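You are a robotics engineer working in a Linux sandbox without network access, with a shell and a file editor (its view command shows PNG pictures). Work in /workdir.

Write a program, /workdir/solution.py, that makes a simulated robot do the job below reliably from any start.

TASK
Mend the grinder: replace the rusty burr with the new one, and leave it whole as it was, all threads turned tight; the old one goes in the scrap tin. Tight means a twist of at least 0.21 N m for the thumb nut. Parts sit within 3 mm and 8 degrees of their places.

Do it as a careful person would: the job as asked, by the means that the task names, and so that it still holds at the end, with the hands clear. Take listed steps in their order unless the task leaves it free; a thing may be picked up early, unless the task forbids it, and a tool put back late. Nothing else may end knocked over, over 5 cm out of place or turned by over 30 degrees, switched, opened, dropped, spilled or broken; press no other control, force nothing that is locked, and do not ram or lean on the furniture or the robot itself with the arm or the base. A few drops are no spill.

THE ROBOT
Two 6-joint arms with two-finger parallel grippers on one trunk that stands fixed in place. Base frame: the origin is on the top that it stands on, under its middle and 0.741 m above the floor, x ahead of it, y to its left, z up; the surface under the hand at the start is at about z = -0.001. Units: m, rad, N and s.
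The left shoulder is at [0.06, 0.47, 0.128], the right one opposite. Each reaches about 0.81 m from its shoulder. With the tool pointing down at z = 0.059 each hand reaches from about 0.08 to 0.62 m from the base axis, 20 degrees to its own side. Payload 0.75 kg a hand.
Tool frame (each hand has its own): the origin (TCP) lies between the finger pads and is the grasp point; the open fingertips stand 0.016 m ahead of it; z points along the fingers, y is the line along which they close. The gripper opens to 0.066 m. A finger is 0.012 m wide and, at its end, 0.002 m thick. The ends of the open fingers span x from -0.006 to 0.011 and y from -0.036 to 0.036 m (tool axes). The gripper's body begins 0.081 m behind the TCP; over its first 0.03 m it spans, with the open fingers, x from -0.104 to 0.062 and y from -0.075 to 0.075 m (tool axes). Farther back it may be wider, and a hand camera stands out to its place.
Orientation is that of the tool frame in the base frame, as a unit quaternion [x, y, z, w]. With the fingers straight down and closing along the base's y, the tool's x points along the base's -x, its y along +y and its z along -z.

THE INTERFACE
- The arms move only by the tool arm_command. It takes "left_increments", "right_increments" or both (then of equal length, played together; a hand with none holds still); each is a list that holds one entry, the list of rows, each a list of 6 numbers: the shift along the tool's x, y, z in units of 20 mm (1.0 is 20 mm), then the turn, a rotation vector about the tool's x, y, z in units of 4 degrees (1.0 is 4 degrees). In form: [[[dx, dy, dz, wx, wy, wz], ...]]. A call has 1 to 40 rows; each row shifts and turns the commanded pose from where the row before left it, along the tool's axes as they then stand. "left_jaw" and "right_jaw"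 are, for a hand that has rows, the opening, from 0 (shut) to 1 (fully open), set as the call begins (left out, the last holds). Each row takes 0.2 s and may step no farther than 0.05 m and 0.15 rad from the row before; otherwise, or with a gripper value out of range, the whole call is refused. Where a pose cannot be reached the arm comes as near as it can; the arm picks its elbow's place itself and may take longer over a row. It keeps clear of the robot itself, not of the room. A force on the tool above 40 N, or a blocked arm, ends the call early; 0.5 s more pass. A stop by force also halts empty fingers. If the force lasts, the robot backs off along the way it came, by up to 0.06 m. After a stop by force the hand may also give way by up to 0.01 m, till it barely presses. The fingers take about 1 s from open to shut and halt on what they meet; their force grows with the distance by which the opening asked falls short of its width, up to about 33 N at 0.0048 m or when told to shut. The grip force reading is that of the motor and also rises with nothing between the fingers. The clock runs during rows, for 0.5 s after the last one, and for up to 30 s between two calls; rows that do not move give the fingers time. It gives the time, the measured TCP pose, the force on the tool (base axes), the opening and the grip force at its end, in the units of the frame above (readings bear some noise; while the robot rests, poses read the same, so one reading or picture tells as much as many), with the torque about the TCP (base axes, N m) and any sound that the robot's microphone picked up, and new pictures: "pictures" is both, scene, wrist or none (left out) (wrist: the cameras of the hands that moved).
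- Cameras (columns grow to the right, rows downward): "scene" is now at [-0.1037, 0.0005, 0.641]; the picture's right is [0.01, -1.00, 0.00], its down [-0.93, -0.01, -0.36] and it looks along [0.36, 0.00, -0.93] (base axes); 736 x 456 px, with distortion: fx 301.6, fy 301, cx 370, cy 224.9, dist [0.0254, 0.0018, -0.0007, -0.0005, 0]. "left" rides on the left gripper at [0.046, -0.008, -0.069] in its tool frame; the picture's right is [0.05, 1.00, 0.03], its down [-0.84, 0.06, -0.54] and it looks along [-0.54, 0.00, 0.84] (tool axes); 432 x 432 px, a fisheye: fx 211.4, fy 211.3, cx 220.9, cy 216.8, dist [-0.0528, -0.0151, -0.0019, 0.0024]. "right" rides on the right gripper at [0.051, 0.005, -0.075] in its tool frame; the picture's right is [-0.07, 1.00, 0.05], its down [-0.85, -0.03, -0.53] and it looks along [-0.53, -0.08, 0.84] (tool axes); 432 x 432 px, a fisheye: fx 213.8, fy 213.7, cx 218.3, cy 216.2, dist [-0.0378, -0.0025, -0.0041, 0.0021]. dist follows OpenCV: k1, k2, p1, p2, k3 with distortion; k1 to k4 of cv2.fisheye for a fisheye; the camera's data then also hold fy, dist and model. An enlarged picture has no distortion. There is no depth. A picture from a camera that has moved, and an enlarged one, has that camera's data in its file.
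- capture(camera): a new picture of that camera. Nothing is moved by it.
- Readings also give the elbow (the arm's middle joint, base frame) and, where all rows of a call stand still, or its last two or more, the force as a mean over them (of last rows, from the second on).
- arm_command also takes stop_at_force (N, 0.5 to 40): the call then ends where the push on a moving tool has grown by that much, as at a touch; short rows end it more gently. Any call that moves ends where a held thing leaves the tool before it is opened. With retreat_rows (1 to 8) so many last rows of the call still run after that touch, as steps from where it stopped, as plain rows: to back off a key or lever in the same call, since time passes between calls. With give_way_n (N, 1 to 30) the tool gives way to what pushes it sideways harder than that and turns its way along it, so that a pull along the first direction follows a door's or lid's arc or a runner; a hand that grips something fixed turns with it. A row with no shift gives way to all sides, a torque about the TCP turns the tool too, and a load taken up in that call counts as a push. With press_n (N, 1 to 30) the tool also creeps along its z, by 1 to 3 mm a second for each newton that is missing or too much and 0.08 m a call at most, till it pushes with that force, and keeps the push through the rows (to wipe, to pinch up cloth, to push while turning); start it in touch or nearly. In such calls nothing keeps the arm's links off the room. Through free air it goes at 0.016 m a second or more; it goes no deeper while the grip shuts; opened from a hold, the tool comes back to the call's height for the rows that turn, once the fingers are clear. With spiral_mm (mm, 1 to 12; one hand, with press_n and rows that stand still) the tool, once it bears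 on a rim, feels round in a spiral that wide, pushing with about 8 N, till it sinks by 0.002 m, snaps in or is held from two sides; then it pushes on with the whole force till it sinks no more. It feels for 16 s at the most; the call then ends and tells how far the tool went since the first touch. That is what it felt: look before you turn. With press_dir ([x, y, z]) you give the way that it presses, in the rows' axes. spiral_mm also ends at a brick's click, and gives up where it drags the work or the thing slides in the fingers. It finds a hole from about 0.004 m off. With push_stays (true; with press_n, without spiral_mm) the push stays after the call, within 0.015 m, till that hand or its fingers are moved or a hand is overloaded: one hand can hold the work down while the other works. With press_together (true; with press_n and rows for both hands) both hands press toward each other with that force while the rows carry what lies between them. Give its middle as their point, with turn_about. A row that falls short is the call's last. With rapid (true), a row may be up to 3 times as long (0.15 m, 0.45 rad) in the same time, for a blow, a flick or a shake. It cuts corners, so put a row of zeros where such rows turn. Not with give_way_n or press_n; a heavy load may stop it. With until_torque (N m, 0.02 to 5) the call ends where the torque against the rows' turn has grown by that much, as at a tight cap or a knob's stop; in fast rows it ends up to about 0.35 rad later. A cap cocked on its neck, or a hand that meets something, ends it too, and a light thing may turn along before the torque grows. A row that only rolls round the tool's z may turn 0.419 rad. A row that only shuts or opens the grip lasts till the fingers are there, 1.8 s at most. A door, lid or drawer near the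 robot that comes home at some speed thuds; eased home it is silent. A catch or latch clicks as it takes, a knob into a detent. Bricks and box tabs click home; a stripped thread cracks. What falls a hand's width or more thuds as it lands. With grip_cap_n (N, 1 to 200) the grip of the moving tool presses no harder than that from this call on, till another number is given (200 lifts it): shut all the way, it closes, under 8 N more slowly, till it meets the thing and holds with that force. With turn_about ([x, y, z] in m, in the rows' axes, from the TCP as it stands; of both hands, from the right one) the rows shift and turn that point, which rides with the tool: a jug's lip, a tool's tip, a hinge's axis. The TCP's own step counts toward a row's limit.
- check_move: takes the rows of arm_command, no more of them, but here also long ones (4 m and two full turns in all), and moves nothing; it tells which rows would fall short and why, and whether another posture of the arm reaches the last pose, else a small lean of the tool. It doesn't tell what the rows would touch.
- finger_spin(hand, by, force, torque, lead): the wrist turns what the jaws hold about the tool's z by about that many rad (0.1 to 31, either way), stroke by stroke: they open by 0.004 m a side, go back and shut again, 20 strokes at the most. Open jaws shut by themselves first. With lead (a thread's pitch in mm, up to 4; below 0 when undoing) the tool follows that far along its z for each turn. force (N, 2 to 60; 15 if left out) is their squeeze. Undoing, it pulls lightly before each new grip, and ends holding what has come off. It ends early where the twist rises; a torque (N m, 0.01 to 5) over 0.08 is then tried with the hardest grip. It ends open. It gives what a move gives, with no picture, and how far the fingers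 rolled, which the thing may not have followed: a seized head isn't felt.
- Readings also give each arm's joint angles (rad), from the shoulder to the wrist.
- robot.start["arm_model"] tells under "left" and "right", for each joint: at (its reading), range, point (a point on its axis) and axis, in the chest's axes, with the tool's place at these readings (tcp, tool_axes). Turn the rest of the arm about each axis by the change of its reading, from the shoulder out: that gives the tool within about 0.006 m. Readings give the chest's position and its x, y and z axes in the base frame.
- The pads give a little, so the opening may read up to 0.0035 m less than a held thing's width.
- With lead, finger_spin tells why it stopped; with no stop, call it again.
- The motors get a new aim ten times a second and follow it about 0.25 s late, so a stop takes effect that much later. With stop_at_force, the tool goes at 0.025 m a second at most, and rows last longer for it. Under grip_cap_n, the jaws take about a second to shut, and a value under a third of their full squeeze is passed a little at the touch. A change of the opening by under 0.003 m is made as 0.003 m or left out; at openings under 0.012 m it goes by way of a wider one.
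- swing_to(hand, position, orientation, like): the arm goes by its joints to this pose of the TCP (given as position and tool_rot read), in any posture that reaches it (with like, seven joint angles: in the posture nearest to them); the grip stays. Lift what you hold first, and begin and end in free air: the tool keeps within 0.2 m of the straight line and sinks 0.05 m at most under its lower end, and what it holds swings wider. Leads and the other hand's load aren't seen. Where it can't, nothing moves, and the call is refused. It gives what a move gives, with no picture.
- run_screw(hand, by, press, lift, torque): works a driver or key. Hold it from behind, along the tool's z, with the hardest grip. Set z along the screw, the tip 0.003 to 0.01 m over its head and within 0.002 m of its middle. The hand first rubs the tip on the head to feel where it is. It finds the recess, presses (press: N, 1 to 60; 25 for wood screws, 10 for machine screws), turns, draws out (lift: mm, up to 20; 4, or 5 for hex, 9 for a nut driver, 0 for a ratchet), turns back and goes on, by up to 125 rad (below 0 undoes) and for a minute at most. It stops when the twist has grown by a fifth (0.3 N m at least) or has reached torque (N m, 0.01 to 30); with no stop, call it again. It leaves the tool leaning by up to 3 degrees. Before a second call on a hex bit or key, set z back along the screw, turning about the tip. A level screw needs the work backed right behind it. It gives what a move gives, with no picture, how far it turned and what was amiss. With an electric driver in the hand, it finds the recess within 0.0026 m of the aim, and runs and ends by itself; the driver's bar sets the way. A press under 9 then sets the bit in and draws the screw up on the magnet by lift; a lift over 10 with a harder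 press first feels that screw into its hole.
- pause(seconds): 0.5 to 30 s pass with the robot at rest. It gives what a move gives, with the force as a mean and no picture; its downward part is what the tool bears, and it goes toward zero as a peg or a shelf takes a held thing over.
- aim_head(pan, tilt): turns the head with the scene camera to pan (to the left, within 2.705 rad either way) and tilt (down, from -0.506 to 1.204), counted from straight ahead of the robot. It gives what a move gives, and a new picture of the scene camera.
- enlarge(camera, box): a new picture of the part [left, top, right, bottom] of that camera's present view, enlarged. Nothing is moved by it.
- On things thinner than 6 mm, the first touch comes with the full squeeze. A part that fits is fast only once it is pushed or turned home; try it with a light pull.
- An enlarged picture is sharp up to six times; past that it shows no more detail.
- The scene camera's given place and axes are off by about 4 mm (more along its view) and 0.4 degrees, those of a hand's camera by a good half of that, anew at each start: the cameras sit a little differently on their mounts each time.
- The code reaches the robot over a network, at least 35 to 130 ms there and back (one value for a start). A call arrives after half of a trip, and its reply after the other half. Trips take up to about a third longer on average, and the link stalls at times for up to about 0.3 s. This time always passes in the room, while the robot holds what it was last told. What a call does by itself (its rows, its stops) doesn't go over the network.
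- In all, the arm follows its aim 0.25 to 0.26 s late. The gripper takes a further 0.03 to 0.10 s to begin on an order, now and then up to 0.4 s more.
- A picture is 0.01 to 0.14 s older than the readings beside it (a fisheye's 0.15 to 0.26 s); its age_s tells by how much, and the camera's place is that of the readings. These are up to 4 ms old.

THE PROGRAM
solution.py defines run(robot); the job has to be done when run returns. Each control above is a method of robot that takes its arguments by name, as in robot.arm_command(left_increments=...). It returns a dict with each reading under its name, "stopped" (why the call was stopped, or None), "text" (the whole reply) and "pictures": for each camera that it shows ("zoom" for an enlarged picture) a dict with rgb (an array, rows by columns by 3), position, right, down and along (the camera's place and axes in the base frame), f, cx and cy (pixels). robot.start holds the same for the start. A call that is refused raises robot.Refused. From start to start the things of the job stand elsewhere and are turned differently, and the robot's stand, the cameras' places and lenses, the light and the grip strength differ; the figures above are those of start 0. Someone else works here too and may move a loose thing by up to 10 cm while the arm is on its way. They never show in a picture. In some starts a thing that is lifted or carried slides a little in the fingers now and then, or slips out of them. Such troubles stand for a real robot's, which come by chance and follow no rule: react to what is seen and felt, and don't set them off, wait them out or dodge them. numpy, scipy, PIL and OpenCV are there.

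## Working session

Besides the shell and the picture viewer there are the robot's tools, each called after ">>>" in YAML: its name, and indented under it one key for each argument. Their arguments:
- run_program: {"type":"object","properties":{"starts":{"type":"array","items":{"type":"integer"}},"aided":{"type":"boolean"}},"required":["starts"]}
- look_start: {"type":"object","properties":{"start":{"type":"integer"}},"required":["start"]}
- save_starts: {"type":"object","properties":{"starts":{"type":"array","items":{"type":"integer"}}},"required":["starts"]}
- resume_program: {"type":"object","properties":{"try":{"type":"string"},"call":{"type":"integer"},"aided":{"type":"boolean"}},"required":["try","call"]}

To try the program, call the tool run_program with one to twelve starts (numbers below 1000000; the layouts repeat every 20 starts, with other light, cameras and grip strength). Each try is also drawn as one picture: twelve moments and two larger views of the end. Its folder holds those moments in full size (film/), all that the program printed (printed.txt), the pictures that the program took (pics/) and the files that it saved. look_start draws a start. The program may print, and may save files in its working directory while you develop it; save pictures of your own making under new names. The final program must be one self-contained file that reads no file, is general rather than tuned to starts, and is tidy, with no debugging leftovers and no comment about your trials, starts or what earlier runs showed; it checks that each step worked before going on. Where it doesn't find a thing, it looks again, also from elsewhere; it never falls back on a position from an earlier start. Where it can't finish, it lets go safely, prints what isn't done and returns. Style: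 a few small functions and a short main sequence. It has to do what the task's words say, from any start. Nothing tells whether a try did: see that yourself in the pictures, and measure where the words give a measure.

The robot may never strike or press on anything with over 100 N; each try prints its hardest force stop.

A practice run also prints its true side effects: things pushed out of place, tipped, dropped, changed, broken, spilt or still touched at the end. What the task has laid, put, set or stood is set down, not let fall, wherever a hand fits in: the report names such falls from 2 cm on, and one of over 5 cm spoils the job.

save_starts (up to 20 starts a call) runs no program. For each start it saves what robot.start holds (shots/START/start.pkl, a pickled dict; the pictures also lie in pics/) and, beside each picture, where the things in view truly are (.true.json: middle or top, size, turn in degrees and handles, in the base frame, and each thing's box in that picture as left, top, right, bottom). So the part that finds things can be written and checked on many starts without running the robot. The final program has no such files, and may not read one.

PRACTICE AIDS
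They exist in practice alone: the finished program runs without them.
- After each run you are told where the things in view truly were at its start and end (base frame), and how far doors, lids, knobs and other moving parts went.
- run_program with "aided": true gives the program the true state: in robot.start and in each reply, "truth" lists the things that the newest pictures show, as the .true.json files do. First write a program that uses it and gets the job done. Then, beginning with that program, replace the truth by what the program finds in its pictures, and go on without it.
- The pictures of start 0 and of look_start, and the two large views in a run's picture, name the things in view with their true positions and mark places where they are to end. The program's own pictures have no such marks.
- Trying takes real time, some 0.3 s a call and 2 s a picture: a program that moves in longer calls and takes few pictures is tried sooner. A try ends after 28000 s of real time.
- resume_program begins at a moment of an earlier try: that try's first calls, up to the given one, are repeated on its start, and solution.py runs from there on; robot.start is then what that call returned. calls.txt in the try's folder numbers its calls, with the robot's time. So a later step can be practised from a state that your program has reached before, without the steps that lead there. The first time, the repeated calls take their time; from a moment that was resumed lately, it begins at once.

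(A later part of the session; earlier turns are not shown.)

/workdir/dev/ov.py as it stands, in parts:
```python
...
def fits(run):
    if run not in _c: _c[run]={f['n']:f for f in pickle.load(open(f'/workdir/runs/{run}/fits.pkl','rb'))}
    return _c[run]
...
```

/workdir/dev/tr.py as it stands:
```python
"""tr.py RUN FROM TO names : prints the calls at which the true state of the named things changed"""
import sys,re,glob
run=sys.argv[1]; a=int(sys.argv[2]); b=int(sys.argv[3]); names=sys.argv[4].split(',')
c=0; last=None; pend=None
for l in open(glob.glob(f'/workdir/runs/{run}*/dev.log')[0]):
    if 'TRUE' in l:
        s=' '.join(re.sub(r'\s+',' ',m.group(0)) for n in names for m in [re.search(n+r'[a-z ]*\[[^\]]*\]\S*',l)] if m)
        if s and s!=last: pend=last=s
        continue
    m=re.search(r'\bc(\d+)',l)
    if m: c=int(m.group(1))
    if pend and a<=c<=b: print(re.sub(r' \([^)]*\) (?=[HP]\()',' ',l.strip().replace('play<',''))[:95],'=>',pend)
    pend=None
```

>>> run_program:
  starts: [1,3,4,6,8,9,10,11,13,17,18,19]
  aided: true

```text
start 1: the program ran to its end; ended at 906 s after 665 calls; force stops 0; side effects: none; picture: runs/021_start1/film.png
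truly, at the start (base frame, m): new burr middle [0.084, -0.23, 0.022], turned 156.0 degrees; brass hopper middle [0.172, -0.098, 0.114], turned -90.0 degrees; grinder handle middle [0.172, -0.132, 0.17], turned -90.0 degrees; thumb nut middle [0.172, -0.098, 0.174], turned 143.0 degrees; rusty burr middle [0.172, -0.098, 0.097], turned -90.0 degrees; scrap tin top [0.118, 0.096, 0.004], turned -91.0 degrees; leaflet middle [0.401, -0.227, 0.133], turned -95.0 degrees
truly, at the end (base frame, m): new burr middle [0.172, -0.097, 0.097], turned 179.0 degrees; brass hopper middle [0.172, -0.097, 0.114], turned -91.0 degrees; grinder handle middle [0.171, -0.131, 0.171], turned -92.0 degrees; thumb nut middle [0.172, -0.098, 0.173], turned 26.0 degrees; rusty burr middle [0.106, 0.102, 0.026], turned -120.0 degrees; scrap tin top [0.118, 0.096, 0.004], turned -91.0 degrees; leaflet middle [0.401, -0.227, 0.133], turned -95.0 degrees
The grinder is mended.
real 860s cpu 51s

start 3: the program ran to its end; ended at 651 s after 509 calls; force stops 0; side effects: none; picture: runs/021_start3/film.png
truly, at the start (base frame, m): new burr middle [0.193, -0.205, 0.02], turned 174.0 degrees; brass hopper middle [0.229, -0.115, 0.112], turned -84.0 degrees; grinder handle middle [0.232, -0.149, 0.168], turned -84.0 degrees; thumb nut middle [0.229, -0.115, 0.173], turned -70.0 degrees; rusty burr middle [0.229, -0.115, 0.095], turned -84.0 degrees; scrap tin top [0.197, 0.171, 0.002], turned -71.0 degrees; leaflet middle [0.493, -0.244, 0.131], turned -96.0 degrees; scrap tin middle [0.197, 0.171, 0.012], turned -71.0 degrees
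truly, at the end (base frame, m): new burr middle [0.228, -0.115, 0.095], turned -173.0 degrees; brass hopper middle [0.314, -0.55, 0.037], turned -179.0 degrees; grinder handle middle [0.272, -0.351, 0.016], turned -119.0 degrees; thumb nut middle [0.058, -0.192, 0.007], turned -116.0 degrees; rusty burr middle [0.198, 0.171, 0.024], turned -40.0 degrees; scrap tin top [0.197, 0.171, 0.002], turned -71.0 degrees; leaflet middle [0.493, -0.244, 0.131], turned -96.0 degrees; scrap tin middle [0.197, 0.171, 0.012], turned -71.0 degrees
[c432] Trouble: the right hand does not see the grinder.
[c439] Trouble: the right hand does not see the grinder.
[c446] Trouble: the right hand does not see the grinder.
[c454] Trouble: the right hand does not see the grinder.
[c461] Trouble: the right hand does not see the grinder.
[c468] Trouble: the right hand does not see the grinder.
[c476] Trouble: the right hand does not see the grinder.
Not done: put on the hopper; put on the crank; put on the thumb nut; tighten the thumb nut; check that the rusty burr is still in the scrap tin.
real 640s cpu 47s

start 4: the program ran to its end; ended at 885 s after 660 calls; force stops 0; side effects: none; picture: runs/021_start4/film.png
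truly, at the start (base frame, m): new burr middle [0.135, -0.167, 0.022], turned 141.0 degrees; brass hopper middle [0.216, -0.067, 0.114], turned -84.0 degrees; grinder handle middle [0.219, -0.101, 0.171], turned -84.0 degrees; thumb nut middle [0.216, -0.067, 0.173], turned -84.0 degrees; rusty burr middle [0.216, -0.067, 0.097], turned -84.0 degrees; scrap tin top [0.303, 0.194, 0.004], turned -121.0 degrees; leaflet middle [0.442, -0.202, 0.132], turned -79.0 degrees; scrap tin middle [0.303, 0.194, 0.014], turned -121.0 degrees
truly, at the end (base frame, m): new burr middle [0.216, -0.067, 0.097], turned 95.0 degrees; brass hopper middle [0.217, -0.066, 0.114], turned -86.0 degrees; grinder handle middle [0.218, -0.101, 0.171], turned -86.0 degrees; thumb nut middle [0.216, -0.067, 0.173], turned 121.0 degrees; rusty burr middle [0.31, 0.183, 0.026], turned -62.0 degrees; scrap tin top [0.303, 0.194, 0.004], turned -121.0 degrees; leaflet middle [0.442, -0.202, 0.132], turned -79.0 degrees; scrap tin middle [0.303, 0.194, 0.014], turned -121.0 degrees
The grinder is mended.
real 813s cpu 47s

start 6: the program ran to its end; ended at 824 s after 658 calls; force stops 0; side effects: none; picture: runs/021_start6/film.png
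truly, at the start (base frame, m): new burr middle [0.298, -0.115, 0.02], turned -39.0 degrees; brass hopper middle [0.376, -0.045, 0.112], turned -95.0 degrees; grinder handle middle [0.373, -0.079, 0.167], turned -95.0 degrees; thumb nut middle [0.376, -0.045, 0.174], turned 126.0 degrees; rusty burr middle [0.376, -0.045, 0.095], turned -95.0 degrees; scrap tin top [0.35, 0.134, 0.002], turned -91.0 degrees; scrap tin middle [0.35, 0.134, 0.012], turned -91.0 degrees
truly, at the end (base frame, m): new burr middle [0.298, -0.115, 0.02], turned -39.0 degrees; brass hopper middle [0.27, -0.252, 0.037], turned -121.0 degrees; grinder handle middle [0.164, -0.1, 0.016], turned -81.0 degrees; thumb nut middle [0.402, -0.223, 0.007], turned -139.0 degrees; rusty burr middle [0.215, 0.059, 0.02], turned -79.0 degrees; scrap tin top [0.35, 0.134, 0.002], turned -91.0 degrees; leaflet middle [0.635, -0.378, 0.131], turned -85.0 degrees
[c492] Trouble: the scrap tin is not where it should be.
[c512] Trouble: the scrap tin is not where it should be.
[c533] Trouble: the scrap tin is not where it should be.
[c554] Trouble: the scrap tin is not where it should be.
[c574] Trouble: the scrap tin is not where it should be.
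[c595] Trouble: the scrap tin is not where it should be.
[c616] Trouble: the scrap tin is not where it should be.
Not done: put the rusty burr in the scrap tin; put on the new burr; put on the hopper; put on the crank; put on the thumb nut; tighten the thumb nut; check that the rusty burr is still in the scrap tin.
real 821s cpu 81s

start 8: the program ran to its end; ended at 1679 s after 1337 calls; force stops 0; side effects: none; picture: runs/021_start8/film.png
truly, at the start (base frame, m): new burr middle [0.368, -0.135, 0.021], turned 65.0 degrees; brass hopper middle [0.332, -0.012, 0.113], turned -84.0 degrees; grinder handle middle [0.336, -0.046, 0.169], turned -84.0 degrees; thumb nut middle [0.332, -0.012, 0.173], turned 174.0 degrees; rusty burr middle [0.332, -0.012, 0.096], turned -84.0 degrees; scrap tin top [0.179, 0.14, 0.003], turned -60.0 degrees; scrap tin middle [0.179, 0.14, 0.013], turned -60.0 degrees; leaflet middle [0.616, -0.14, 0.132], turned -73.0 degrees
truly, at the end (base frame, m): new burr middle [0.332, -0.013, 0.096], turned 96.0 degrees; brass hopper middle [0.333, -0.012, 0.113], turned -86.0 degrees; grinder handle middle [0.335, -0.045, 0.17], turned -85.0 degrees; thumb nut middle [0.332, -0.012, 0.173], turned -73.0 degrees; rusty burr middle [0.178, 0.133, 0.025], turned -84.0 degrees; scrap tin top [0.179, 0.14, 0.003], turned -60.0 degrees
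The grinder is mended.
real 1401s cpu 72s

start 9: the program ran to its end; ended at 931 s after 668 calls; force stops 0; side effects: none; picture: runs/021_start9/film.png
truly, at the start (base frame, m): new burr middle [0.248, -0.194, 0.019], turned -35.0 degrees; brass hopper middle [0.323, -0.072, 0.111], turned -95.0 degrees; grinder handle middle [0.32, -0.105, 0.168], turned -95.0 degrees; thumb nut middle [0.323, -0.072, 0.17], turned -95.0 degrees; rusty burr middle [0.323, -0.072, 0.094], turned -95.0 degrees; scrap tin top [0.315, 0.206, 0.001], turned -121.0 degrees; leaflet middle [0.504, -0.321, 0.129], turned -86.0 degrees; scrap tin middle [0.315, 0.206, 0.011], turned -121.0 degrees
truly, at the end (base frame, m): new burr middle [0.324, -0.071, 0.094], turned -5.0 degrees; brass hopper middle [0.324, -0.071, 0.111], turned -95.0 degrees; grinder handle middle [0.319, -0.105, 0.168], turned -97.0 degrees; thumb nut middle [0.323, -0.072, 0.17], turned 110.0 degrees; rusty burr middle [0.316, 0.202, 0.023], turned -100.0 degrees; scrap tin top [0.315, 0.206, 0.001], turned -121.0 degrees; leaflet middle [0.504, -0.321, 0.129], turned -86.0 degrees; scrap tin middle [0.315, 0.206, 0.011], turned -121.0 degrees
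The grinder is mended.
real 871s cpu 52s

start 10: the program ran to its end; ended at 946 s after 686 calls; force stops 0; side effects: none; picture: runs/021_start10/film.png
truly, at the start (base frame, m): new burr middle [0.149, -0.279, 0.02], turned 21.0 degrees; brass hopper middle [0.172, -0.039, 0.112], turned -91.0 degrees; grinder handle middle [0.172, -0.074, 0.167], turned -91.0 degrees; thumb nut middle [0.172, -0.039, 0.174], turned -135.0 degrees; rusty burr middle [0.172, -0.039, 0.095], turned -91.0 degrees; scrap tin top [0.148, 0.155, 0.002], turned -90.0 degrees; leaflet middle [0.389, -0.281, 0.131], turned -95.0 degrees
truly, at the end (base frame, m): new burr middle [0.172, -0.039, 0.095], turned 1.0 degrees; brass hopper middle [0.172, -0.038, 0.112], turned -92.0 degrees; grinder handle middle [0.171, -0.073, 0.169], turned -93.0 degrees; thumb nut middle [0.172, -0.039, 0.172], turned -156.0 degrees; rusty burr middle [0.149, 0.148, 0.024], turned -82.0 degrees; scrap tin top [0.148, 0.155, 0.002], turned -90.0 degrees; leaflet middle [0.389, -0.281, 0.131], turned -95.0 degrees
[c185] Trouble: the hopper slipped out of the fingers.
The grinder is mended.
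real 925s cpu 106s

start 11: the program ran to its end; ended at 1259 s after 973 calls; force stops 0; side effects: none; picture: runs/021_start11/film.png
truly, at the start (base frame, m): new burr middle [0.302, -0.113, 0.012], turned -128.0 degrees; brass hopper middle [0.303, -0.006, 0.104], turned -93.0 degrees; grinder handle middle [0.302, -0.04, 0.16], turned -93.0 degrees; thumb nut middle [0.303, -0.006, 0.165], turned -14.0 degrees; rusty burr middle [0.303, -0.006, 0.087], turned -93.0 degrees; scrap tin top [0.194, 0.128, -0.006], turned -75.0 degrees; scrap tin middle [0.194, 0.128, 0.004], turned -75.0 degrees; leaflet middle [0.604, -0.211, 0.123], turned -95.0 degrees
truly, at the end (base frame, m): new burr middle [0.303, -0.006, 0.087], turned 177.0 degrees; brass hopper middle [0.304, -0.005, 0.104], turned -94.0 degrees; grinder handle middle [0.301, -0.039, 0.161], turned -94.0 degrees; thumb nut middle [0.303, -0.006, 0.164], turned -160.0 degrees; rusty burr middle [0.198, 0.123, 0.016], turned -99.0 degrees; scrap tin top [0.194, 0.128, -0.006], turned -75.0 degrees
The grinder is mended.
real 1107s cpu 57s

start 13: the program ran to its end; ended at 940 s after 664 calls; force stops 0; side effects: none; picture: runs/021_start13/film.png
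truly, at the start (base frame, m): new burr middle [0.036, -0.104, 0.021], turned 175.0 degrees; brass hopper middle [0.214, 0.006, 0.113], turned -92.0 degrees; grinder handle middle [0.213, -0.028, 0.17], turned -92.0 degrees; thumb nut middle [0.214, 0.006, 0.172], turned -92.0 degrees; rusty burr middle [0.214, 0.006, 0.096], turned -92.0 degrees; scrap tin top [0.232, 0.164, 0.003], turned -122.0 degrees; scrap tin middle [0.232, 0.164, 0.013], turned -122.0 degrees; leaflet middle [0.537, -0.196, 0.131], turned -94.0 degrees
truly, at the end (base frame, m): new burr middle [0.214, 0.006, 0.096], turned 89.0 degrees; brass hopper middle [0.215, 0.006, 0.113], turned -94.0 degrees; grinder handle middle [0.212, -0.028, 0.17], turned -94.0 degrees; thumb nut middle [0.214, 0.006, 0.172], turned 157.0 degrees; rusty burr middle [0.234, 0.158, 0.025], turned -81.0 degrees; scrap tin top [0.232, 0.164, 0.003], turned -122.0 degrees; leaflet middle [0.537, -0.196, 0.131], turned -94.0 degrees; scrap tin middle [0.232, 0.164, 0.013], turned -122.0 degrees
[c385] Trouble: the hopper is not where it should be.
The grinder is mended.
real 950s cpu 123s

start 17: the program ran to its end; ended at 1172 s after 891 calls; force stops 0; side effects: none; picture: runs/021_start17/film.png
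truly, at the start (base frame, m): new burr middle [0.08, -0.076, 0.022], turned -77.0 degrees; brass hopper middle [0.147, 0.036, 0.114], turned -83.0 degrees; grinder handle middle [0.15, 0.003, 0.171], turned -83.0 degrees; thumb nut middle [0.147, 0.036, 0.173], turned -83.0 degrees; rusty burr middle [0.147, 0.036, 0.097], turned -83.0 degrees; scrap tin top [0.111, 0.21, 0.004], turned -82.0 degrees; leaflet middle [0.375, -0.223, 0.132], turned -83.0 degrees; scrap tin middle [0.111, 0.21, 0.014], turned -82.0 degrees
truly, at the end (base frame, m): new burr middle [0.146, 0.036, 0.097], turned -85.0 degrees; brass hopper middle [0.146, 0.037, 0.114], turned -85.0 degrees; grinder handle middle [0.15, 0.003, 0.171], turned -85.0 degrees; thumb nut middle [0.147, 0.036, 0.173], turned 121.0 degrees; rusty burr middle [0.114, 0.208, 0.026], turned -77.0 degrees; scrap tin top [0.111, 0.21, 0.004], turned -82.0 degrees; leaflet middle [0.375, -0.223, 0.132], turned -83.0 degrees; scrap tin middle [0.111, 0.21, 0.014], turned -82.0 degrees
[c15] Trouble: the right hand does not see the grinder.
[c23] Trouble: the right hand does not see the grinder.
[c31] Trouble: the right hand does not see the grinder.
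[c39] Trouble: the right hand does not see the grinder.
[c47] Trouble: the right hand does not see the grinder.
The grinder is mended.
real 1045s cpu 64s

start 18: the program ran to its end; ended at 884 s after 740 calls; force stops 0; side effects: none; picture: runs/021_start18/film.png
truly, at the start (base frame, m): new burr middle [0.412, -0.168, 0.021], turned 45.0 degrees; brass hopper middle [0.348, -0.03, 0.113], turned -86.0 degrees; grinder handle middle [0.35, -0.064, 0.17], turned -86.0 degrees; thumb nut middle [0.348, -0.03, 0.172], turned -86.0 degrees; rusty burr middle [0.348, -0.03, 0.096], turned -86.0 degrees; scrap tin top [0.228, 0.162, 0.003], turned -125.0 degrees; leaflet middle [0.578, -0.178, 0.131], turned -95.0 degrees
truly, at the end (base frame, m): 
[c289] Trouble: the thumb nut slipped out of the fingers.
[c722] Trouble: the right hand cannot get at the thumb nut.
[c725] Trouble: the right hand cannot get at the thumb nut.
[c728] Trouble: the right hand cannot get at the thumb nut.
[c731] Trouble: the right hand cannot get at the thumb nut.
[c734] Trouble: the right hand cannot get at the thumb nut.
[c737] Trouble: the right hand cannot get at the thumb nut.
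[c740] Trouble: the right hand cannot get at the thumb nut.
Not done: put on the thumb nut; tighten the thumb nut; check that the rusty burr is still in the scrap tin.
real 802s cpu 60s

start 19: the program ran to its end; ended at 832 s after 622 calls; force stops 0; side effects: none; picture: runs/021_start19/film.png
truly, at the start (base frame, m): new burr middle [0.252, -0.204, 0.015], turned 130.0 degrees; brass hopper middle [0.344, -0.056, 0.107], turned -95.0 degrees; grinder handle middle [0.341, -0.091, 0.162], turned -95.0 degrees; thumb nut middle [0.344, -0.056, 0.169], turned -165.0 degrees; rusty burr middle [0.344, -0.056, 0.09], turned -95.0 degrees; scrap tin top [0.233, 0.223, -0.003], turned -131.0 degrees; leaflet middle [0.516, -0.315, 0.126], turned -87.0 degrees; scrap tin middle [0.233, 0.223, 0.007], turned -131.0 degrees
truly, at the end (base frame, m): new burr middle [0.345, -0.056, 0.09], turned 175.0 degrees; brass hopper middle [0.344, -0.055, 0.107], turned -96.0 degrees; grinder handle middle [0.34, -0.089, 0.164], turned -97.0 degrees; thumb nut middle [0.344, -0.056, 0.166], turned 156.0 degrees; rusty burr middle [0.232, 0.219, 0.019], turned -62.0 degrees; scrap tin top [0.233, 0.223, -0.003], turned -131.0 degrees; leaflet middle [0.516, -0.315, 0.126], turned -87.0 degrees; scrap tin middle [0.233, 0.223, 0.007], turned -131.0 degrees
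The grinder is mended.
real 774s cpu 45s
```

```bash
cd /workdir && cat dev/lg.py dev/ov.py; grep -n "FIT\|TROUBLE" runs/021_start3/dev.log | awk -F: '{print $2 $3}' | tail -32 | cut -c1-220
```

```text
import sys,re,glob
run=sys.argv[1]; a=int(sys.argv[2]); b=int(sys.argv[3]); pat=sys.argv[4] if len(sys.argv)>4 else ''
f=glob.glob(f'/workdir/runs/{run}*/dev.log')[0]; c=0
for l in open(f):
    m=re.search(r'\bc(\d+)',l)
    if m and 'TRUE' not in l: c=int(m.group(1))
    if a<=c<=b and ('TRUE' not in l or pat=='TRUE') and (pat=='TRUE' or re.search(pat,l)):
        l=l.strip().replace('play<','').replace('fit_grinder<','')
        if l.startswith('FIT'):
            parts=re.findall(r'(\S+) (\d\.\d\d) (\([^)]*\))',l)
            l=' '.join(l.split()[:3])+' '+' '.join(f'{n} {q}'+(p if i in (0,len(parts)-1) else '') for i,(n,q,p) in enumerate(parts))
        else: l=re.sub(r'\) [HP]\(',lambda m:m.group(0),l)
        if len(sys.argv)>5: l=re.sub(r' \([^)]*\) (?=[HP]\()',' ',l)
        print(l[:210])
"""ov.py RUN fitnumbers... : overlays"""
from dv import *
import os
SH=dict(base=BASE,hopper=HOPPER,crank=CRANK,nut=NUT,burr=BURR,tin=TIN)
_c={}
def fits(run):
    if run not in _c: _c[run]={f['n']:f for f in pickle.load(open(f'/workdir/runs/{run}/fits.pkl','rb'))}
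    return _c[run]
def picmap(run):
    k=run+'p'
    if k not in _c:
        calls=[int(l.split()[0].strip(':.')) for l in open(f'/workdir/runs/{run}/calls.txt') if l.split() and l.split()[0].strip(':.').isdigit() and any(w in l for w in ('enlarge','capture','aim_head'))]
        files=sorted((f for f in glob.glob(f'/workdir/runs/{run}/pics/*.png') if not os.path.basename(f).startswith('000')),key=lambda f:int(os.path.basename(f).split('_')[0]))
        _c[k]=dict(zip(calls[::-1],files[::-1]))
    return _c[k]
def getview(run,n):
    f=fits(run)[n]
    v=View(load(picmap(run)[f['call']]),f['camera'],[(SH[s] if isinstance(s,str) else fingers(s-0.0002),T) for s,T in f['blinds']])
    return v,f
if __name__=='__main__':
    ims=[]
    for a in sys.argv[1:]:
        if '_' in a: run=a; continue
        v,f=getview(run,int(a)); ims.append(draw(v,[SH[s] for s in f['names']],f['poses']))
    mont(ims,'/workdir/dev/v1.png',3 if len(ims)!=4 else 2,520 if len(ims)!=4 else 700)
  FIT183 c406 fit_grinder<locate<confirm base 0.94 (-0.6,1.6,0.5|h-0.3 t0.2,0.2) burr 0.90 (1.3,0.5,0.5|h-0.3 t0.1,-0.3)
  FIT184 c410 sight<find<mount hopper 0.94 (11.1,8.8,2.5|h1.1 t2.1,-2.7)
  FIT185 c415 sight<look_again<pick_up hopper 0.97 (-11.0,-10.2,-1.2|h-0.3 t-2.3,2.4)
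  FIT186 c415 sight<look_again<pick_up hopper 0.88 (-14.7,-3.4,-1.1|h0.3 t-0.8,3.3)
  FIT187 c415 sight<look_again<pick_up hopper 0.86 (-14.3,4.4,-1.2|h2.6 t1.1,3.1)
  FIT188 c415 sight<look_again<pick_up hopper 0.86 (-10.2,11.0,-1.1|h-0.0 t2.4,2.3)
  FIT189 c415 sight<look_again<pick_up hopper 0.88 (-3.3,14.7,-1.2|h6.0 t3.3,0.4)
  FIT190 c415 sight<look_again<pick_up hopper 0.87 (4.4,14.4,-1.1|h0.4 t3.2,-1.0)
  FIT191 c419 sight<look_again<pick_up hopper 0.97 (1.7,2.9,0.0|h-0.5 t0.2,0.2)
  FIT192 c430 see_held<line_up<put_on hopper 0.96 (1.1,-0.1,0.1|h-2.8 t0.1,0.0)
  FIT193 c432 fit_grinder<locate<line_up base 0.53 (0.0,-3.2,-1.3|h1.1 t-0.3,-0.3) burr 0.37 (-2.9,0.3,-1.3|h1.1 t-0.3,0.3)
TROUBLE c432 the right hand does not see the grinder
  FIT194 c437 see_held<line_up<put_on hopper 0.96 (-0.0,0.0,-0.0|h0.0 t-0.0,0.0)
  FIT195 c439 fit_grinder<locate<line_up base 0.52 (-0.0,-3.1,-1.0|h1.3 t-0.4,-0.3) burr 0.33 (-2.7,0.4,-1.0|h1.3 t-0.3,0.4)
TROUBLE c439 the right hand does not see the grinder
  FIT196 c444 see_held<line_up<put_on hopper 0.96 (0.0,-0.0,-0.0|h-0.0 t-0.0,-0.0)
  FIT197 c446 fit_grinder<locate<line_up base 0.49 (0.1,-2.8,-0.8|h1.0 t-0.4,-0.4) burr 0.30 (-2.4,0.5,-0.8|h1.1 t-0.4,0.4)
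TROUBLE c446 the right hand does not see the grinder
  FIT198 c452 see_held<line_up<put_on hopper 0.96 (0.0,0.0,0.0|h-0.0 t0.0,0.0)
  FIT199 c454 fit_grinder<locate<line_up base 0.51 (-0.2,-3.3,-0.7|h0.9 t-0.1,0.1) burr 0.00 (-3.2,-0.0,-0.7|h0.9 t0.1,0.1)
TROUBLE c454 the right hand does not see the grinder
  FIT200 c459 see_held<line_up<put_on hopper 0.95 (0.0,-0.0,-0.0|h-0.0 t0.0,-0.0)
  FIT201 c461 fit_grinder<locate<line_up base 0.54 (-0.4,-3.1,-0.8|h1.4 t-0.4,-0.2) burr 0.33 (-2.7,0.7,-0.8|h1.4 t-0.2,0.4)
TROUBLE c461 the right hand does not see the grinder
  FIT202 c466 see_held<line_up<put_on hopper 0.96 (0.0,-0.0,-0.0|h-0.0 t0.0,0.0)
  FIT203 c468 fit_grinder<locate<line_up base 0.48 (-0.1,-2.7,-0.5|h1.0 t-0.4,-0.0) burr 0.23 (-2.2,0.1,-0.5|h1.0 t-0.0,0.4)
TROUBLE c468 the right hand does not see the grinder
  FIT204 c474 see_held<line_up<put_on hopper 0.96 (-0.0,0.0,0.0|h-0.0 t0.0,0.0)
  FIT205 c476 fit_grinder<locate<line_up base 0.50 (-0.3,-3.1,-0.7|h1.2 t-0.6,-0.3) burr 0.33 (-2.5,0.8,-0.7|h1.2 t-0.3,0.6)
TROUBLE c476 the right hand does not see the grinder
  FIT206 c483 see_held<set_down<put_away hopper 0.96 (0.0,0.0,-0.0|h-0.0 t0.0,-0.0)
  FIT207 c507 sight<look_again<set_down hopper 0.96 (-3.9,-3.1,-1.2|h0.9 t-2.0,2.7)
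```

```bash
cd /workdir && grep "FIT\|TROUBLE" runs/021_start17/dev.log | grep -v "find_grinder" | head -18 | cut -c1-330; echo; grep "FIT\|TROUBLE" runs/021_start6/dev.log | grep -A0 "look_again<scrap\|TROUBLE" | cut -c1-200
```

```text
  FIT1 c5 calibrate<survey<attempt ? 1.00 (-0.9,1.6,0.6|h0.0 t-0.1,0.0)
  FIT2 c7 calibrate<survey<attempt ? 1.00 (-1.6,-0.6,1.6|h-0.0 t0.0,0.0)
  FIT19 c15 fit_grinder<locate<face_grinder base 0.58 (43.8,10.9,-11.1|h0.3 t1.5,-5.4) burr 0.55 (36.7,9.0,-11.9|h0.7 t1.7,-5.3) hopper 0.47 (36.4,10.6,-12.0|h3.0 t1.2,-5.1) crank 0.45 (29.2,7.8,-11.8|h2.8 t0.8,-5.3) nut 0.52 (29.1,-1.0,-12.5|h8.7 t-0.9,-5.6)
TROUBLE c15 the right hand does not see the grinder
  FIT20 c23 fit_grinder<locate<face_grinder base 0.49 (46.4,11.3,-10.4|h-0.1 t1.6,-6.0) burr 0.35 (38.5,9.3,-11.2|h-0.1 t1.6,-6.0) hopper 0.55 (38.7,8.9,-11.3|h-0.9 t1.5,-5.9) crank 0.48 (30.2,7.9,-12.0|h1.9 t1.5,-6.4) nut 0.48 (29.8,-2.5,-12.0|h5.5 t-1.0,-6.2)
TROUBLE c23 the right hand does not see the grinder
  FIT21 c31 fit_grinder<locate<face_grinder base 0.52 (45.7,10.7,-9.4|h-2.0 t2.0,-5.6) burr 0.55 (38.2,8.4,-10.2|h-2.0 t2.2,-5.6) hopper 0.46 (38.1,9.6,-10.6|h-0.4 t2.1,-5.4) crank 0.45 (30.0,6.8,-10.3|h-0.3 t1.9,-5.9) nut 0.49 (29.6,-4.1,-11.1|h0.9 t-0.7,-5.9)
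TROUBLE c31 the right hand does not see the grinder
  FIT22 c39 fit_grinder<locate<face_grinder base 0.50 (44.1,10.0,-10.3|h0.1 t1.4,-5.2) burr 0.57 (37.3,8.3,-10.9|h0.4 t1.5,-5.3) hopper 0.46 (37.0,10.0,-11.3|h3.1 t1.3,-5.1) crank 0.60 (29.9,7.0,-10.2|h1.7 t2.4,-6.0) nut 0.45 (29.6,-3.3,-12.3|h4.6 t-0.9,-5.3)
TROUBLE c39 the right hand does not see the grinder
  FIT23 c47 fit_grinder<locate<face_grinder base 0.54 (48.9,9.8,-9.7|h-0.4 t1.5,-6.7) burr 0.46 (40.3,7.9,-10.8|h-0.5 t1.5,-6.6) hopper 0.53 (40.1,8.4,-10.8|h0.1 t1.7,-6.7) crank 0.46 (30.5,7.6,-12.4|h2.3 t1.2,-5.8) nut 0.49 (30.0,-5.1,-12.3|h0.6 t-1.2,-6.8)
TROUBLE c47 the right hand does not see the grinder
  FIT24 c55 fit_grinder<locate<face_grinder base 0.47 (43.5,10.3,-10.2|h0.9 t1.4,-5.2) burr 0.68 (36.9,8.3,-10.8|h0.9 t1.5,-5.2) hopper 0.48 (36.7,9.7,-11.0|h3.0 t1.2,-4.9) crank 0.55 (29.6,6.8,-10.4|h2.6 t0.7,-5.2) nut 0.54 (29.3,-2.2,-11.9|h9.0 t-1.0,-5.3)
  FIT25 c59 fit_grinder<locate<confirm base 0.95 (-0.2,-3.0,8.1|h0.9 t-1.6,0.2) burr 0.67 (-0.0,-0.9,8.1|h0.9 t-1.6,0.2) hopper 0.97 (-0.1,-0.8,8.4|h-2.0 t-1.5,0.3) crank 0.75 (0.3,1.2,7.2|h-0.6 t-1.9,0.6) nut 0.87 (1.2,1.2,9.1|h-6.1 t-1.5,0.7)
  FIT26 c65 fit_grinder<locate<confirm base 0.83 (-3.3,-0.2,0.6|h0.3 t0.1,0.6) burr 0.32 (-2.5,-0.3,0.6|h0.3 t0.1,0.6) hopper 0.97 (-2.5,-0.3,0.7|h1.4 t0.0,0.6) crank 0.85 (-2.0,-0.4,-0.1|h0.1 t0.2,4.7) nut 0.88 (-1.6,0.3,0.8|h0.3 t0.3,0.6)
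  FIT27 c72 fit_grinder<locate<confirm base 0.85 (-0.1,-0.1,0.0|h0.3 t-0.0,0.0) burr 0.51 (-0.0,-0.1,0.0|h0.3 t0.1,0.1) hopper 0.96 (0.0,-0.0,-0.0|h-0.0 t-0.0,0.1) crank 0.85 (-0.2,-0.0,-0.3|h-0.1 t0.1,0.2) nut 0.90 (0.0,-0.0,0.0|h-0.3 t-0.3,0.3)
  FIT28 c78 fit_grinder<locate<confirm base 0.87 (0.1,0.3,-0.0|h0.2 t0.1,-0.1) burr 0.39 (0.0,0.3,-0.0|h0.2 t0.1,-0.1) hopper 0.96 (0.1,0.2,-0.0|h0.2 t0.1,-0.1) crank 0.83 (-0.3,0.1,-0.5|h0.2 t0.1,0.8) nut 0.87 (-0.1,0.1,-0.1|h-0.4 t-0.2,0.4)
  FIT29 c85 fit_grinder<locate<confirm base 0.91 (-0.1,0.0,-0.2|h0.1 t0.1,0.0) burr 0.32 (-0.1,0.0,-0.2|h0.1 t-0.0,0.0) hopper 0.96 (-0.1,-0.1,-0.2|h-0.1 t0.1,0.0) crank 0.88 (-0.3,-0.1,-0.6|h0.1 t-0.0,1.1) nut 0.86 (0.2,-0.0,0.2|h-0.9 t-0.5,0.2)

  FIT112 c492 sight<look_again<scrap tin 0.58 (-1.4,-0.6,-4.9|h-0.6 t0.3,-0.1)
TROUBLE c492 the scrap tin is not where it should be
--
  FIT174 c512 sight<look_again<scrap tin 0.57 (-1.2,0.0,-4.9|h-0.6 t0.2,-0.1)
TROUBLE c512 the scrap tin is not where it should be
--
  FIT236 c533 sight<look_again<scrap tin 0.57 (-1.0,-0.6,-4.9|h-0.6 t0.2,-0.3)
TROUBLE c533 the scrap tin is not where it should be
--
  FIT298 c554 sight<look_again<scrap tin 0.59 (-1.2,-0.5,-5.3|h-0.6 t0.4,0.3)
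TROUBLE c554 the scrap tin is not where it should be
--
  FIT360 c574 sight<look_again<scrap tin 0.59 (-1.1,-0.4,-4.8|h-0.6 t0.2,-0.2)
TROUBLE c574 the scrap tin is not where it should be
--
  FIT422 c595 sight<look_again<scrap tin 0.56 (-0.9,-0.4,-5.0|h-0.6 t0.3,-0.1)
TROUBLE c595 the scrap tin is not where it should be
--
  FIT484 c616 sight<look_again<scrap tin 0.60 (-1.0,-0.1,-4.8|h-0.5 t0.2,-0.1)
TROUBLE c616 the scrap tin is not where it should be
```

```bash
cd /workdir/dev && export OMP_NUM_THREADS=1 && python3 ov.py 021_start3 193 199 021_start17 19 24 021_start6 112 484
```

```text
(no output)
```

View /workdir/dev/v1.png

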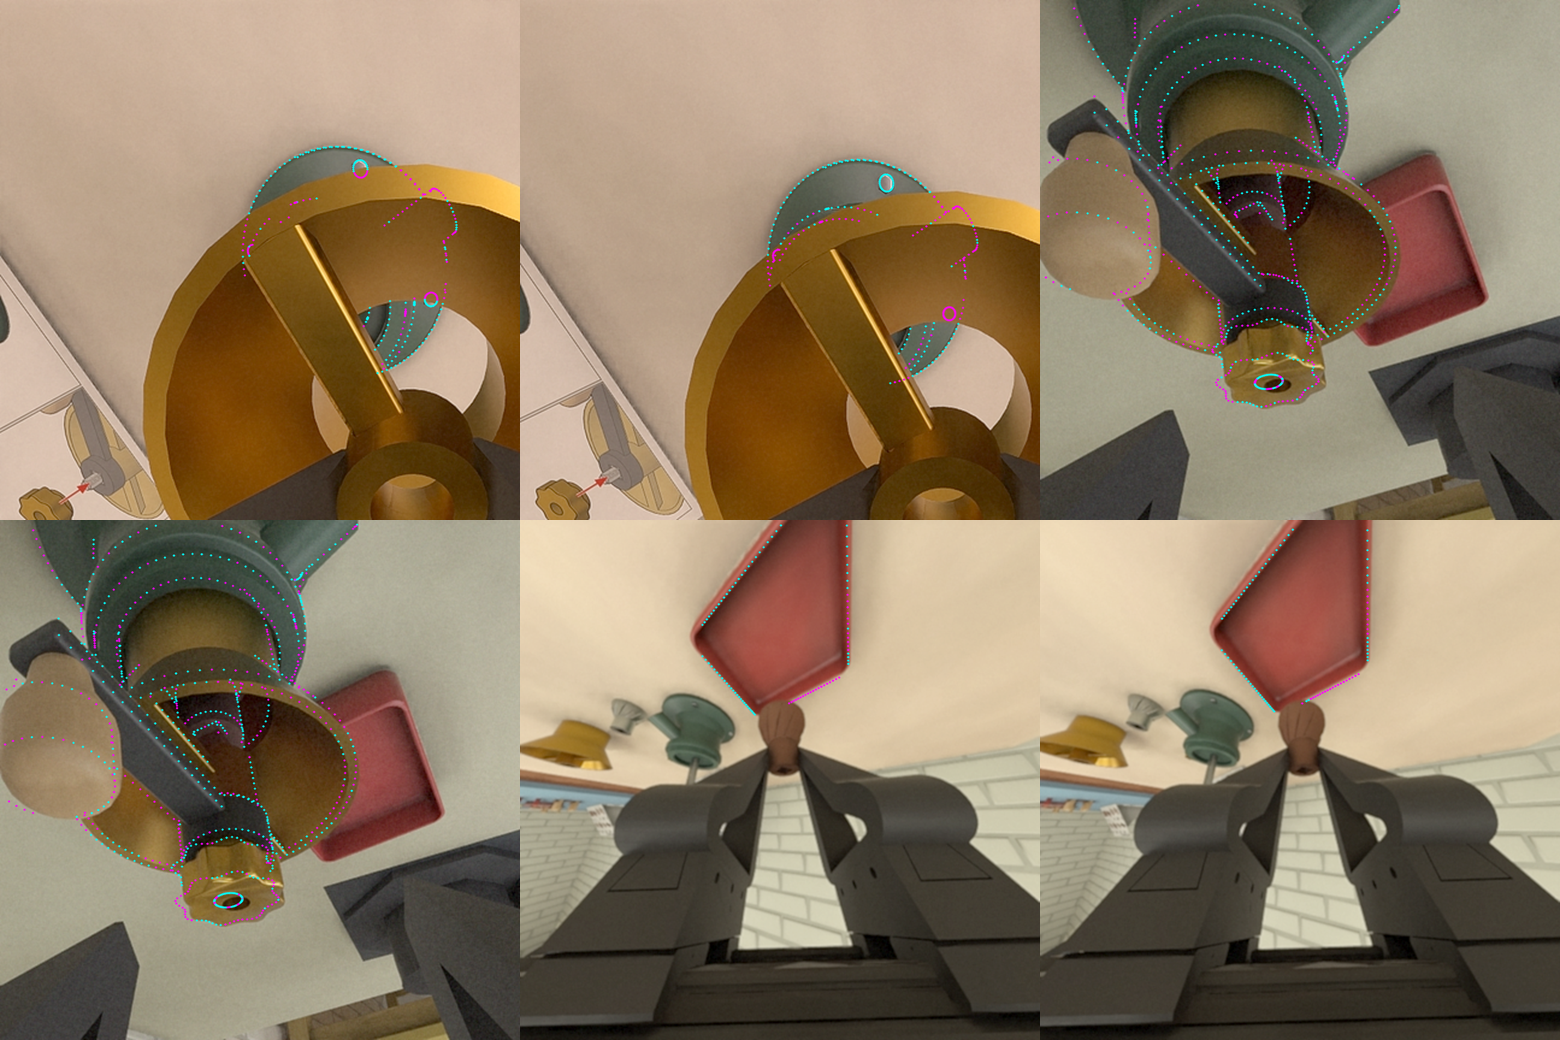

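```bash
cd /workdir && python3 dev/lg.py 021_start18 268 296 '' s | cut -c1-190; python3 dev/tr.py 021_start18 260 740 thumb | head -20
```

```text
c268 t361 r move<settle H(0.0,-0.5,184.8|h76.8 t-0.4,-11.9) F[-2 -3 -5] M0.04 w51.9
c269 t362 r close<grip_nut H(-0.1,0.1,185.1|h77.0 t-0.3,-12.0) F[1 2 0] M-0.03 w28.2
c270 t366 r move<turn_nut P(0.7,1.6,173.3|h-59.5 t0.3,0.6) F[-7 -8 -8] M-0.15 w28.2
c271 t367 r move<tug P(0.7,1.6,173.3|h-59.1 t0.3,0.5) F[-8 -9 -9] M-0.13 w28.2
c272 t368 r move<tug P(0.8,1.5,173.4|h-58.9 t0.5,0.1) F[ -8  -9 -14] M-0.08 w28.2
c273 t369 r open<unscrew H(1.0,0.9,189.3|h-148.6 t-0.4,-11.8) F[-1 -2 -5] M-0.06 w51.0
c274 t370 r move<lift H(1.3,0.8,201.2|h-148.7 t-0.9,-11.9) F[-4 -5 -6] M-0.07 w51.0
c275 t371 r move<lift H(1.6,-0.4,215.0|h-148.0 t-1.3,-12.2) F[-10 -12  -7] M-0.05 w51.0
c276 t375 r move<go H(-0.2,-0.2,202.5|h76.3 t-0.2,-11.7) F[ -7 -14  -7] M0.05 w51.0
c277 t376 r rest<look<locate H(-0.1,-0.2,202.6|h76.3 t-0.2,-11.7) F[ -7 -14  -7] M0.12 w51.0
FIT37 c278 locate<confirm base 0.85(0.3,-0.3,-0.1|h-0.0 t-0.0,-0.1) burr 0.74 hopper 0.98 crank 0.79 nut 0.87(0.2,-0.0,-1.2|h0.6 t-0.1,-0.2)
c279 t378 r move<lower H(-0.4,0.3,199.1|h76.2 t-0.1,-11.7) F[3 6 4] M-0.02 w51.0
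c280 t378 r move<lower H(-0.6,0.3,196.3|h76.5 t-0.4,-11.8) F[4 5 4] M-0.07 w51.0
c281 t379 r move<lower H(-0.6,0.2,190.0|h76.7 t-0.7,-11.7) F[4 8 5] M-0.06 w51.0
c282 t380 r move<lower H(-0.1,0.5,185.3|h76.9 t-1.1,-11.7) F[ 6 11  4] M-0.05 w51.0
c283 t381 r move<settle H(-0.6,0.5,177.1|h77.2 t-1.0,-11.7) F[ 9 16  5] M-0.06 w51.0
c284 t382 r move<settle H(-0.1,-0.5,183.2|h76.6 t0.2,-11.9) F[ 9 16  5] M0.04 w51.0
c285 t383 r close<grip_nut H(-0.4,-0.4,182.8|h76.6 t0.4,-12.3) F[ 2  0 -1] M0.04 w27.9
c286 t387 r move<turn_nut P(2.0,-2.2,182.4|h76.2 t0.7,-0.3) F[ -9 -11  -6] M-0.09 w27.9
c287 t388 r move<lift P(1.9,-2.0,190.9|h76.7 t0.7,-0.3) F[ -9 -11  -6] M-0.07 w27.9
c288 t389 r move<lift P(2.6,-2.4,197.7|h76.0 t0.6,-0.2) F[ -7 -10  -6] M-0.01 w27.9
TROUBLE c289 the thumb nut slipped out of the fingers
c289 t392 r move<go H(91.8,-38.3,205.6|h173.3 t0.5,-12.3) F[ 0 -1 -1] M0.00 w0.0 stopped in row 6 (right hand): the held thing left the tool; the comma thud
c290 t392 r move<go H(92.0,-39.1,218.2|h173.4 t0.6,-12.1) F[-4 -4 -4] M-0.03 w0.0
c291 t397 r move<go H(433.0,-100.2,301.7|h86.6 t1.1,0.5) F[-1  1 -6] M0.04 w0.0
FIT38 c293 sight<find<lay_aside nut 0.72(2.2,2.4,0.0|h-17.9 t-0.1,0.5)
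FIT39 c293 sight<find<lay_aside nut 0.72(2.9,1.4,0.0|h4.3 t0.3,0.4)
FIT40 c294 sight<find<lay_aside nut 0.57(-0.7,-2.2,-0.0|h1.0 t0.4,-0.5)
FIT41 c294 sight<find<lay_aside nut 0.55(-1.6,-1.8,0.1|h1.6 t0.0,-0.4)
FIT42 c295 sight<find<lay_aside nut 0.18(5.9,-0.8,-0.8|h4.4 t0.0,-0.1)
FIT43 c295 sight<find<lay_aside nut 0.19(5.2,-2.7,-0.9|h-1.3 t0.1,0.2)
FIT44 c296 sight<find<lay_aside nut 0.47(1.7,-0.0,-0.0|h-2.4 t-0.3,4.0)
FIT45 c296 sight<find<lay_aside nut 0.46(1.0,-0.3,-0.0|h11.7 t4.4,7.7)
c270 t366 r move<turn_nut P(0.7,1.6,173.3|h-59.5 t0.3,0.6) F[-7 -8 -8] M-0.15 w28.2 => thumb [348 -30 179]y-123t0
c271 t367 r move<tug P(0.7,1.6,173.3|h-59.1 t0.3,0.5) F[-8 -9 -9] M-0.13 w28.2 => thumb [348 -30 179]y-122t0
c286 t387 r move<turn_nut P(2.0,-2.2,182.4|h76.2 t0.7,-0.3) F[ -9 -11  -6] M-0.09 w27.9 => thumb [344 -32 189]y13t2
c287 t388 r move<lift P(1.9,-2.0,190.9|h76.7 t0.7,-0.3) F[ -9 -11  -6] M-0.07 w27.9 => thumb [345 -32 197]y13t2
c288 t389 r move<lift P(2.6,-2.4,197.7|h76.0 t0.6,-0.2) F[ -7 -10  -6] M-0.01 w27.9 => thumb [344 -33 204]y13t2
```

View /workdir/runs/021_start18/film.png

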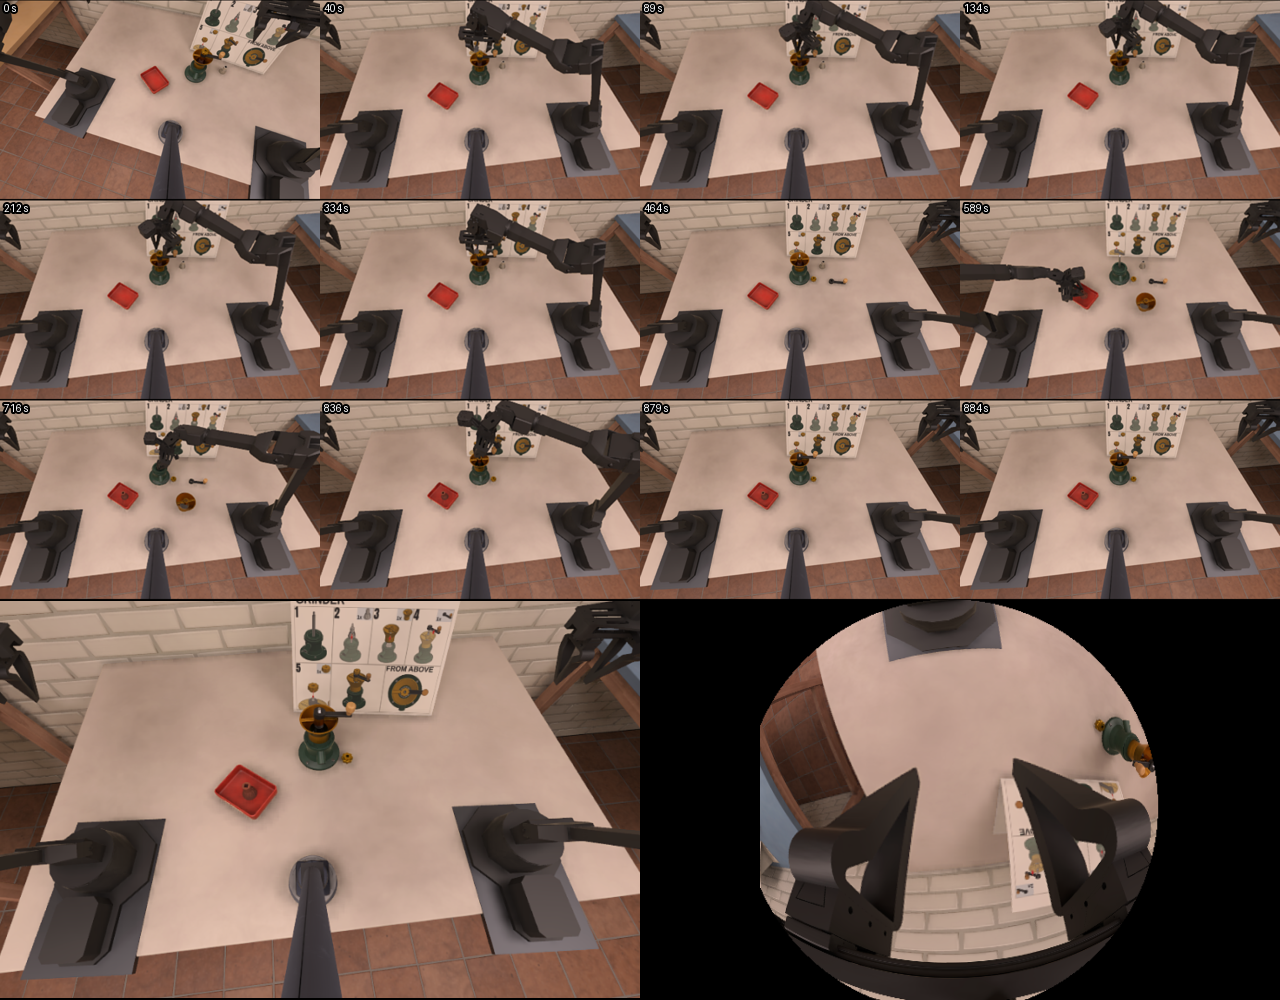

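```bash
cd /workdir && python3 dev/lg.py 021_start18 289 312 'FIT' s | cut -c1-110 | awk '$5>0.6'; python3 dev/lg.py 021_start18 712 726 '' s | cut -c1-190; grep -c TRUE runs/021_start18/dev.log; cd dev; export OMP_NUM_THREADS=1; python3 - <<'E'
from ov import *
F=fits('021_start18')
n=max(F); print(n, F[n]['poses'][0], F[n]['shares'])
for k,f in F.items():
    if f['names'][0]=='base': b=f['guesses'][0]
print(b, inv(b)@F[n]['poses'][0])
E
python3 ov.py 021_start18 38 39 $(python3 -c "
from ov import *
print(max(fits('021_start18')))")
```

```text
FIT38 c293 sight<find<lay_aside nut 0.72(2.2,2.4,0.0|h-17.9 t-0.1,0.5)
FIT39 c293 sight<find<lay_aside nut 0.72(2.9,1.4,0.0|h4.3 t0.3,0.4)
FIT62 c310 locate<face_grinder base 0.89(1.8,-1.3,1.4|h-0.4 t-0.5,-0.3) burr 0.81 hopper 0.93 crank 0.74(0.9,0
c712 t863 r move<lift H(0.6,0.4,179.0|h160.6 t-0.1,-21.0) F[-3 -5 -4] M-0.03 w51.7
c713 t865 r move<lift H(0.0,1.1,190.3|h160.8 t-0.3,-21.0) F[ 0  0 -4] M-0.05 w51.7
c714 t866 r move<lift H(-0.8,1.8,206.4|h161.1 t-0.6,-21.4) F[ 2  1 -6] M0.00 w51.7
c715 t867 r rest<look<locate H(-0.8,1.8,206.4|h161.1 t-0.6,-21.4) F[ 1  1 -5] M-0.03 w51.7
FIT235 c716 locate<confirm base 0.89(0.8,1.4,0.2|h-0.1 t0.3,-0.1) burr 0.91 hopper 0.78 crank 0.90(0.6,0.6,0.5|h-0.0 t0.3,7.3)
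c717 t868 r move<go H(-0.8,0.9,220.7|h161.1 t0.0,-21.6) F[ 0  0 -5] M0.02 w51.7
c718 t874 r move<go H(437.6,-101.4,306.2|h86.9 t2.0,-0.4) F[-1  0 -6] M0.00 w51.7
c719 t874 r move<go H(433.3,-101.0,306.9|h86.9 t0.2,-0.2) F[-3  0 -6] M0.04 w51.7
FIT236 c720 sight<find<mount nut 0.70(0.2,0.1,0.3|h-0.1 t-0.1,0.1)
c722 t876 r open<pick_up H(433.3,-101.0,306.9|h86.9 t0.2,-0.2) F[-4  0 -4] M0.01 w51.7
TROUBLE c722 the right hand cannot get at the thumb nut
FIT237 c723 sight<find<mount nut 0.70(0.2,0.1,0.3|h0.0 t-0.0,0.0)
c725 t877 r open<pick_up H(433.3,-101.0,306.9|h86.9 t0.2,-0.2) F[-4 -1 -4] M0.05 w51.7
TROUBLE c725 the right hand cannot get at the thumb nut
FIT238 c726 sight<find<mount nut 0.70(0.2,0.1,0.3|h-0.0 t-0.0,0.0)
288
242 [[ 0.951   0.309   0.0128  0.3203]
 [ 0.3091 -0.951  -0.0008 -0.1087]
 [ 0.0119  0.0047 -0.9999  0.0201]
 [ 0.      0.      0.      1.    ]] [0.6937]
[[ 0.0573  0.9984  0.      0.3446]
 [-0.9984  0.0573  0.     -0.0312]
 [ 0.      0.      1.      0.0049]
 [ 0.      0.      0.      1.    ]] [[-0.2541  0.9672  0.0015  0.076 ]
 [ 0.9671  0.254   0.0127 -0.0287]
 [ 0.0119  0.0047 -0.9999  0.0152]
 [ 0.      0.      0.      1.    ]]
```

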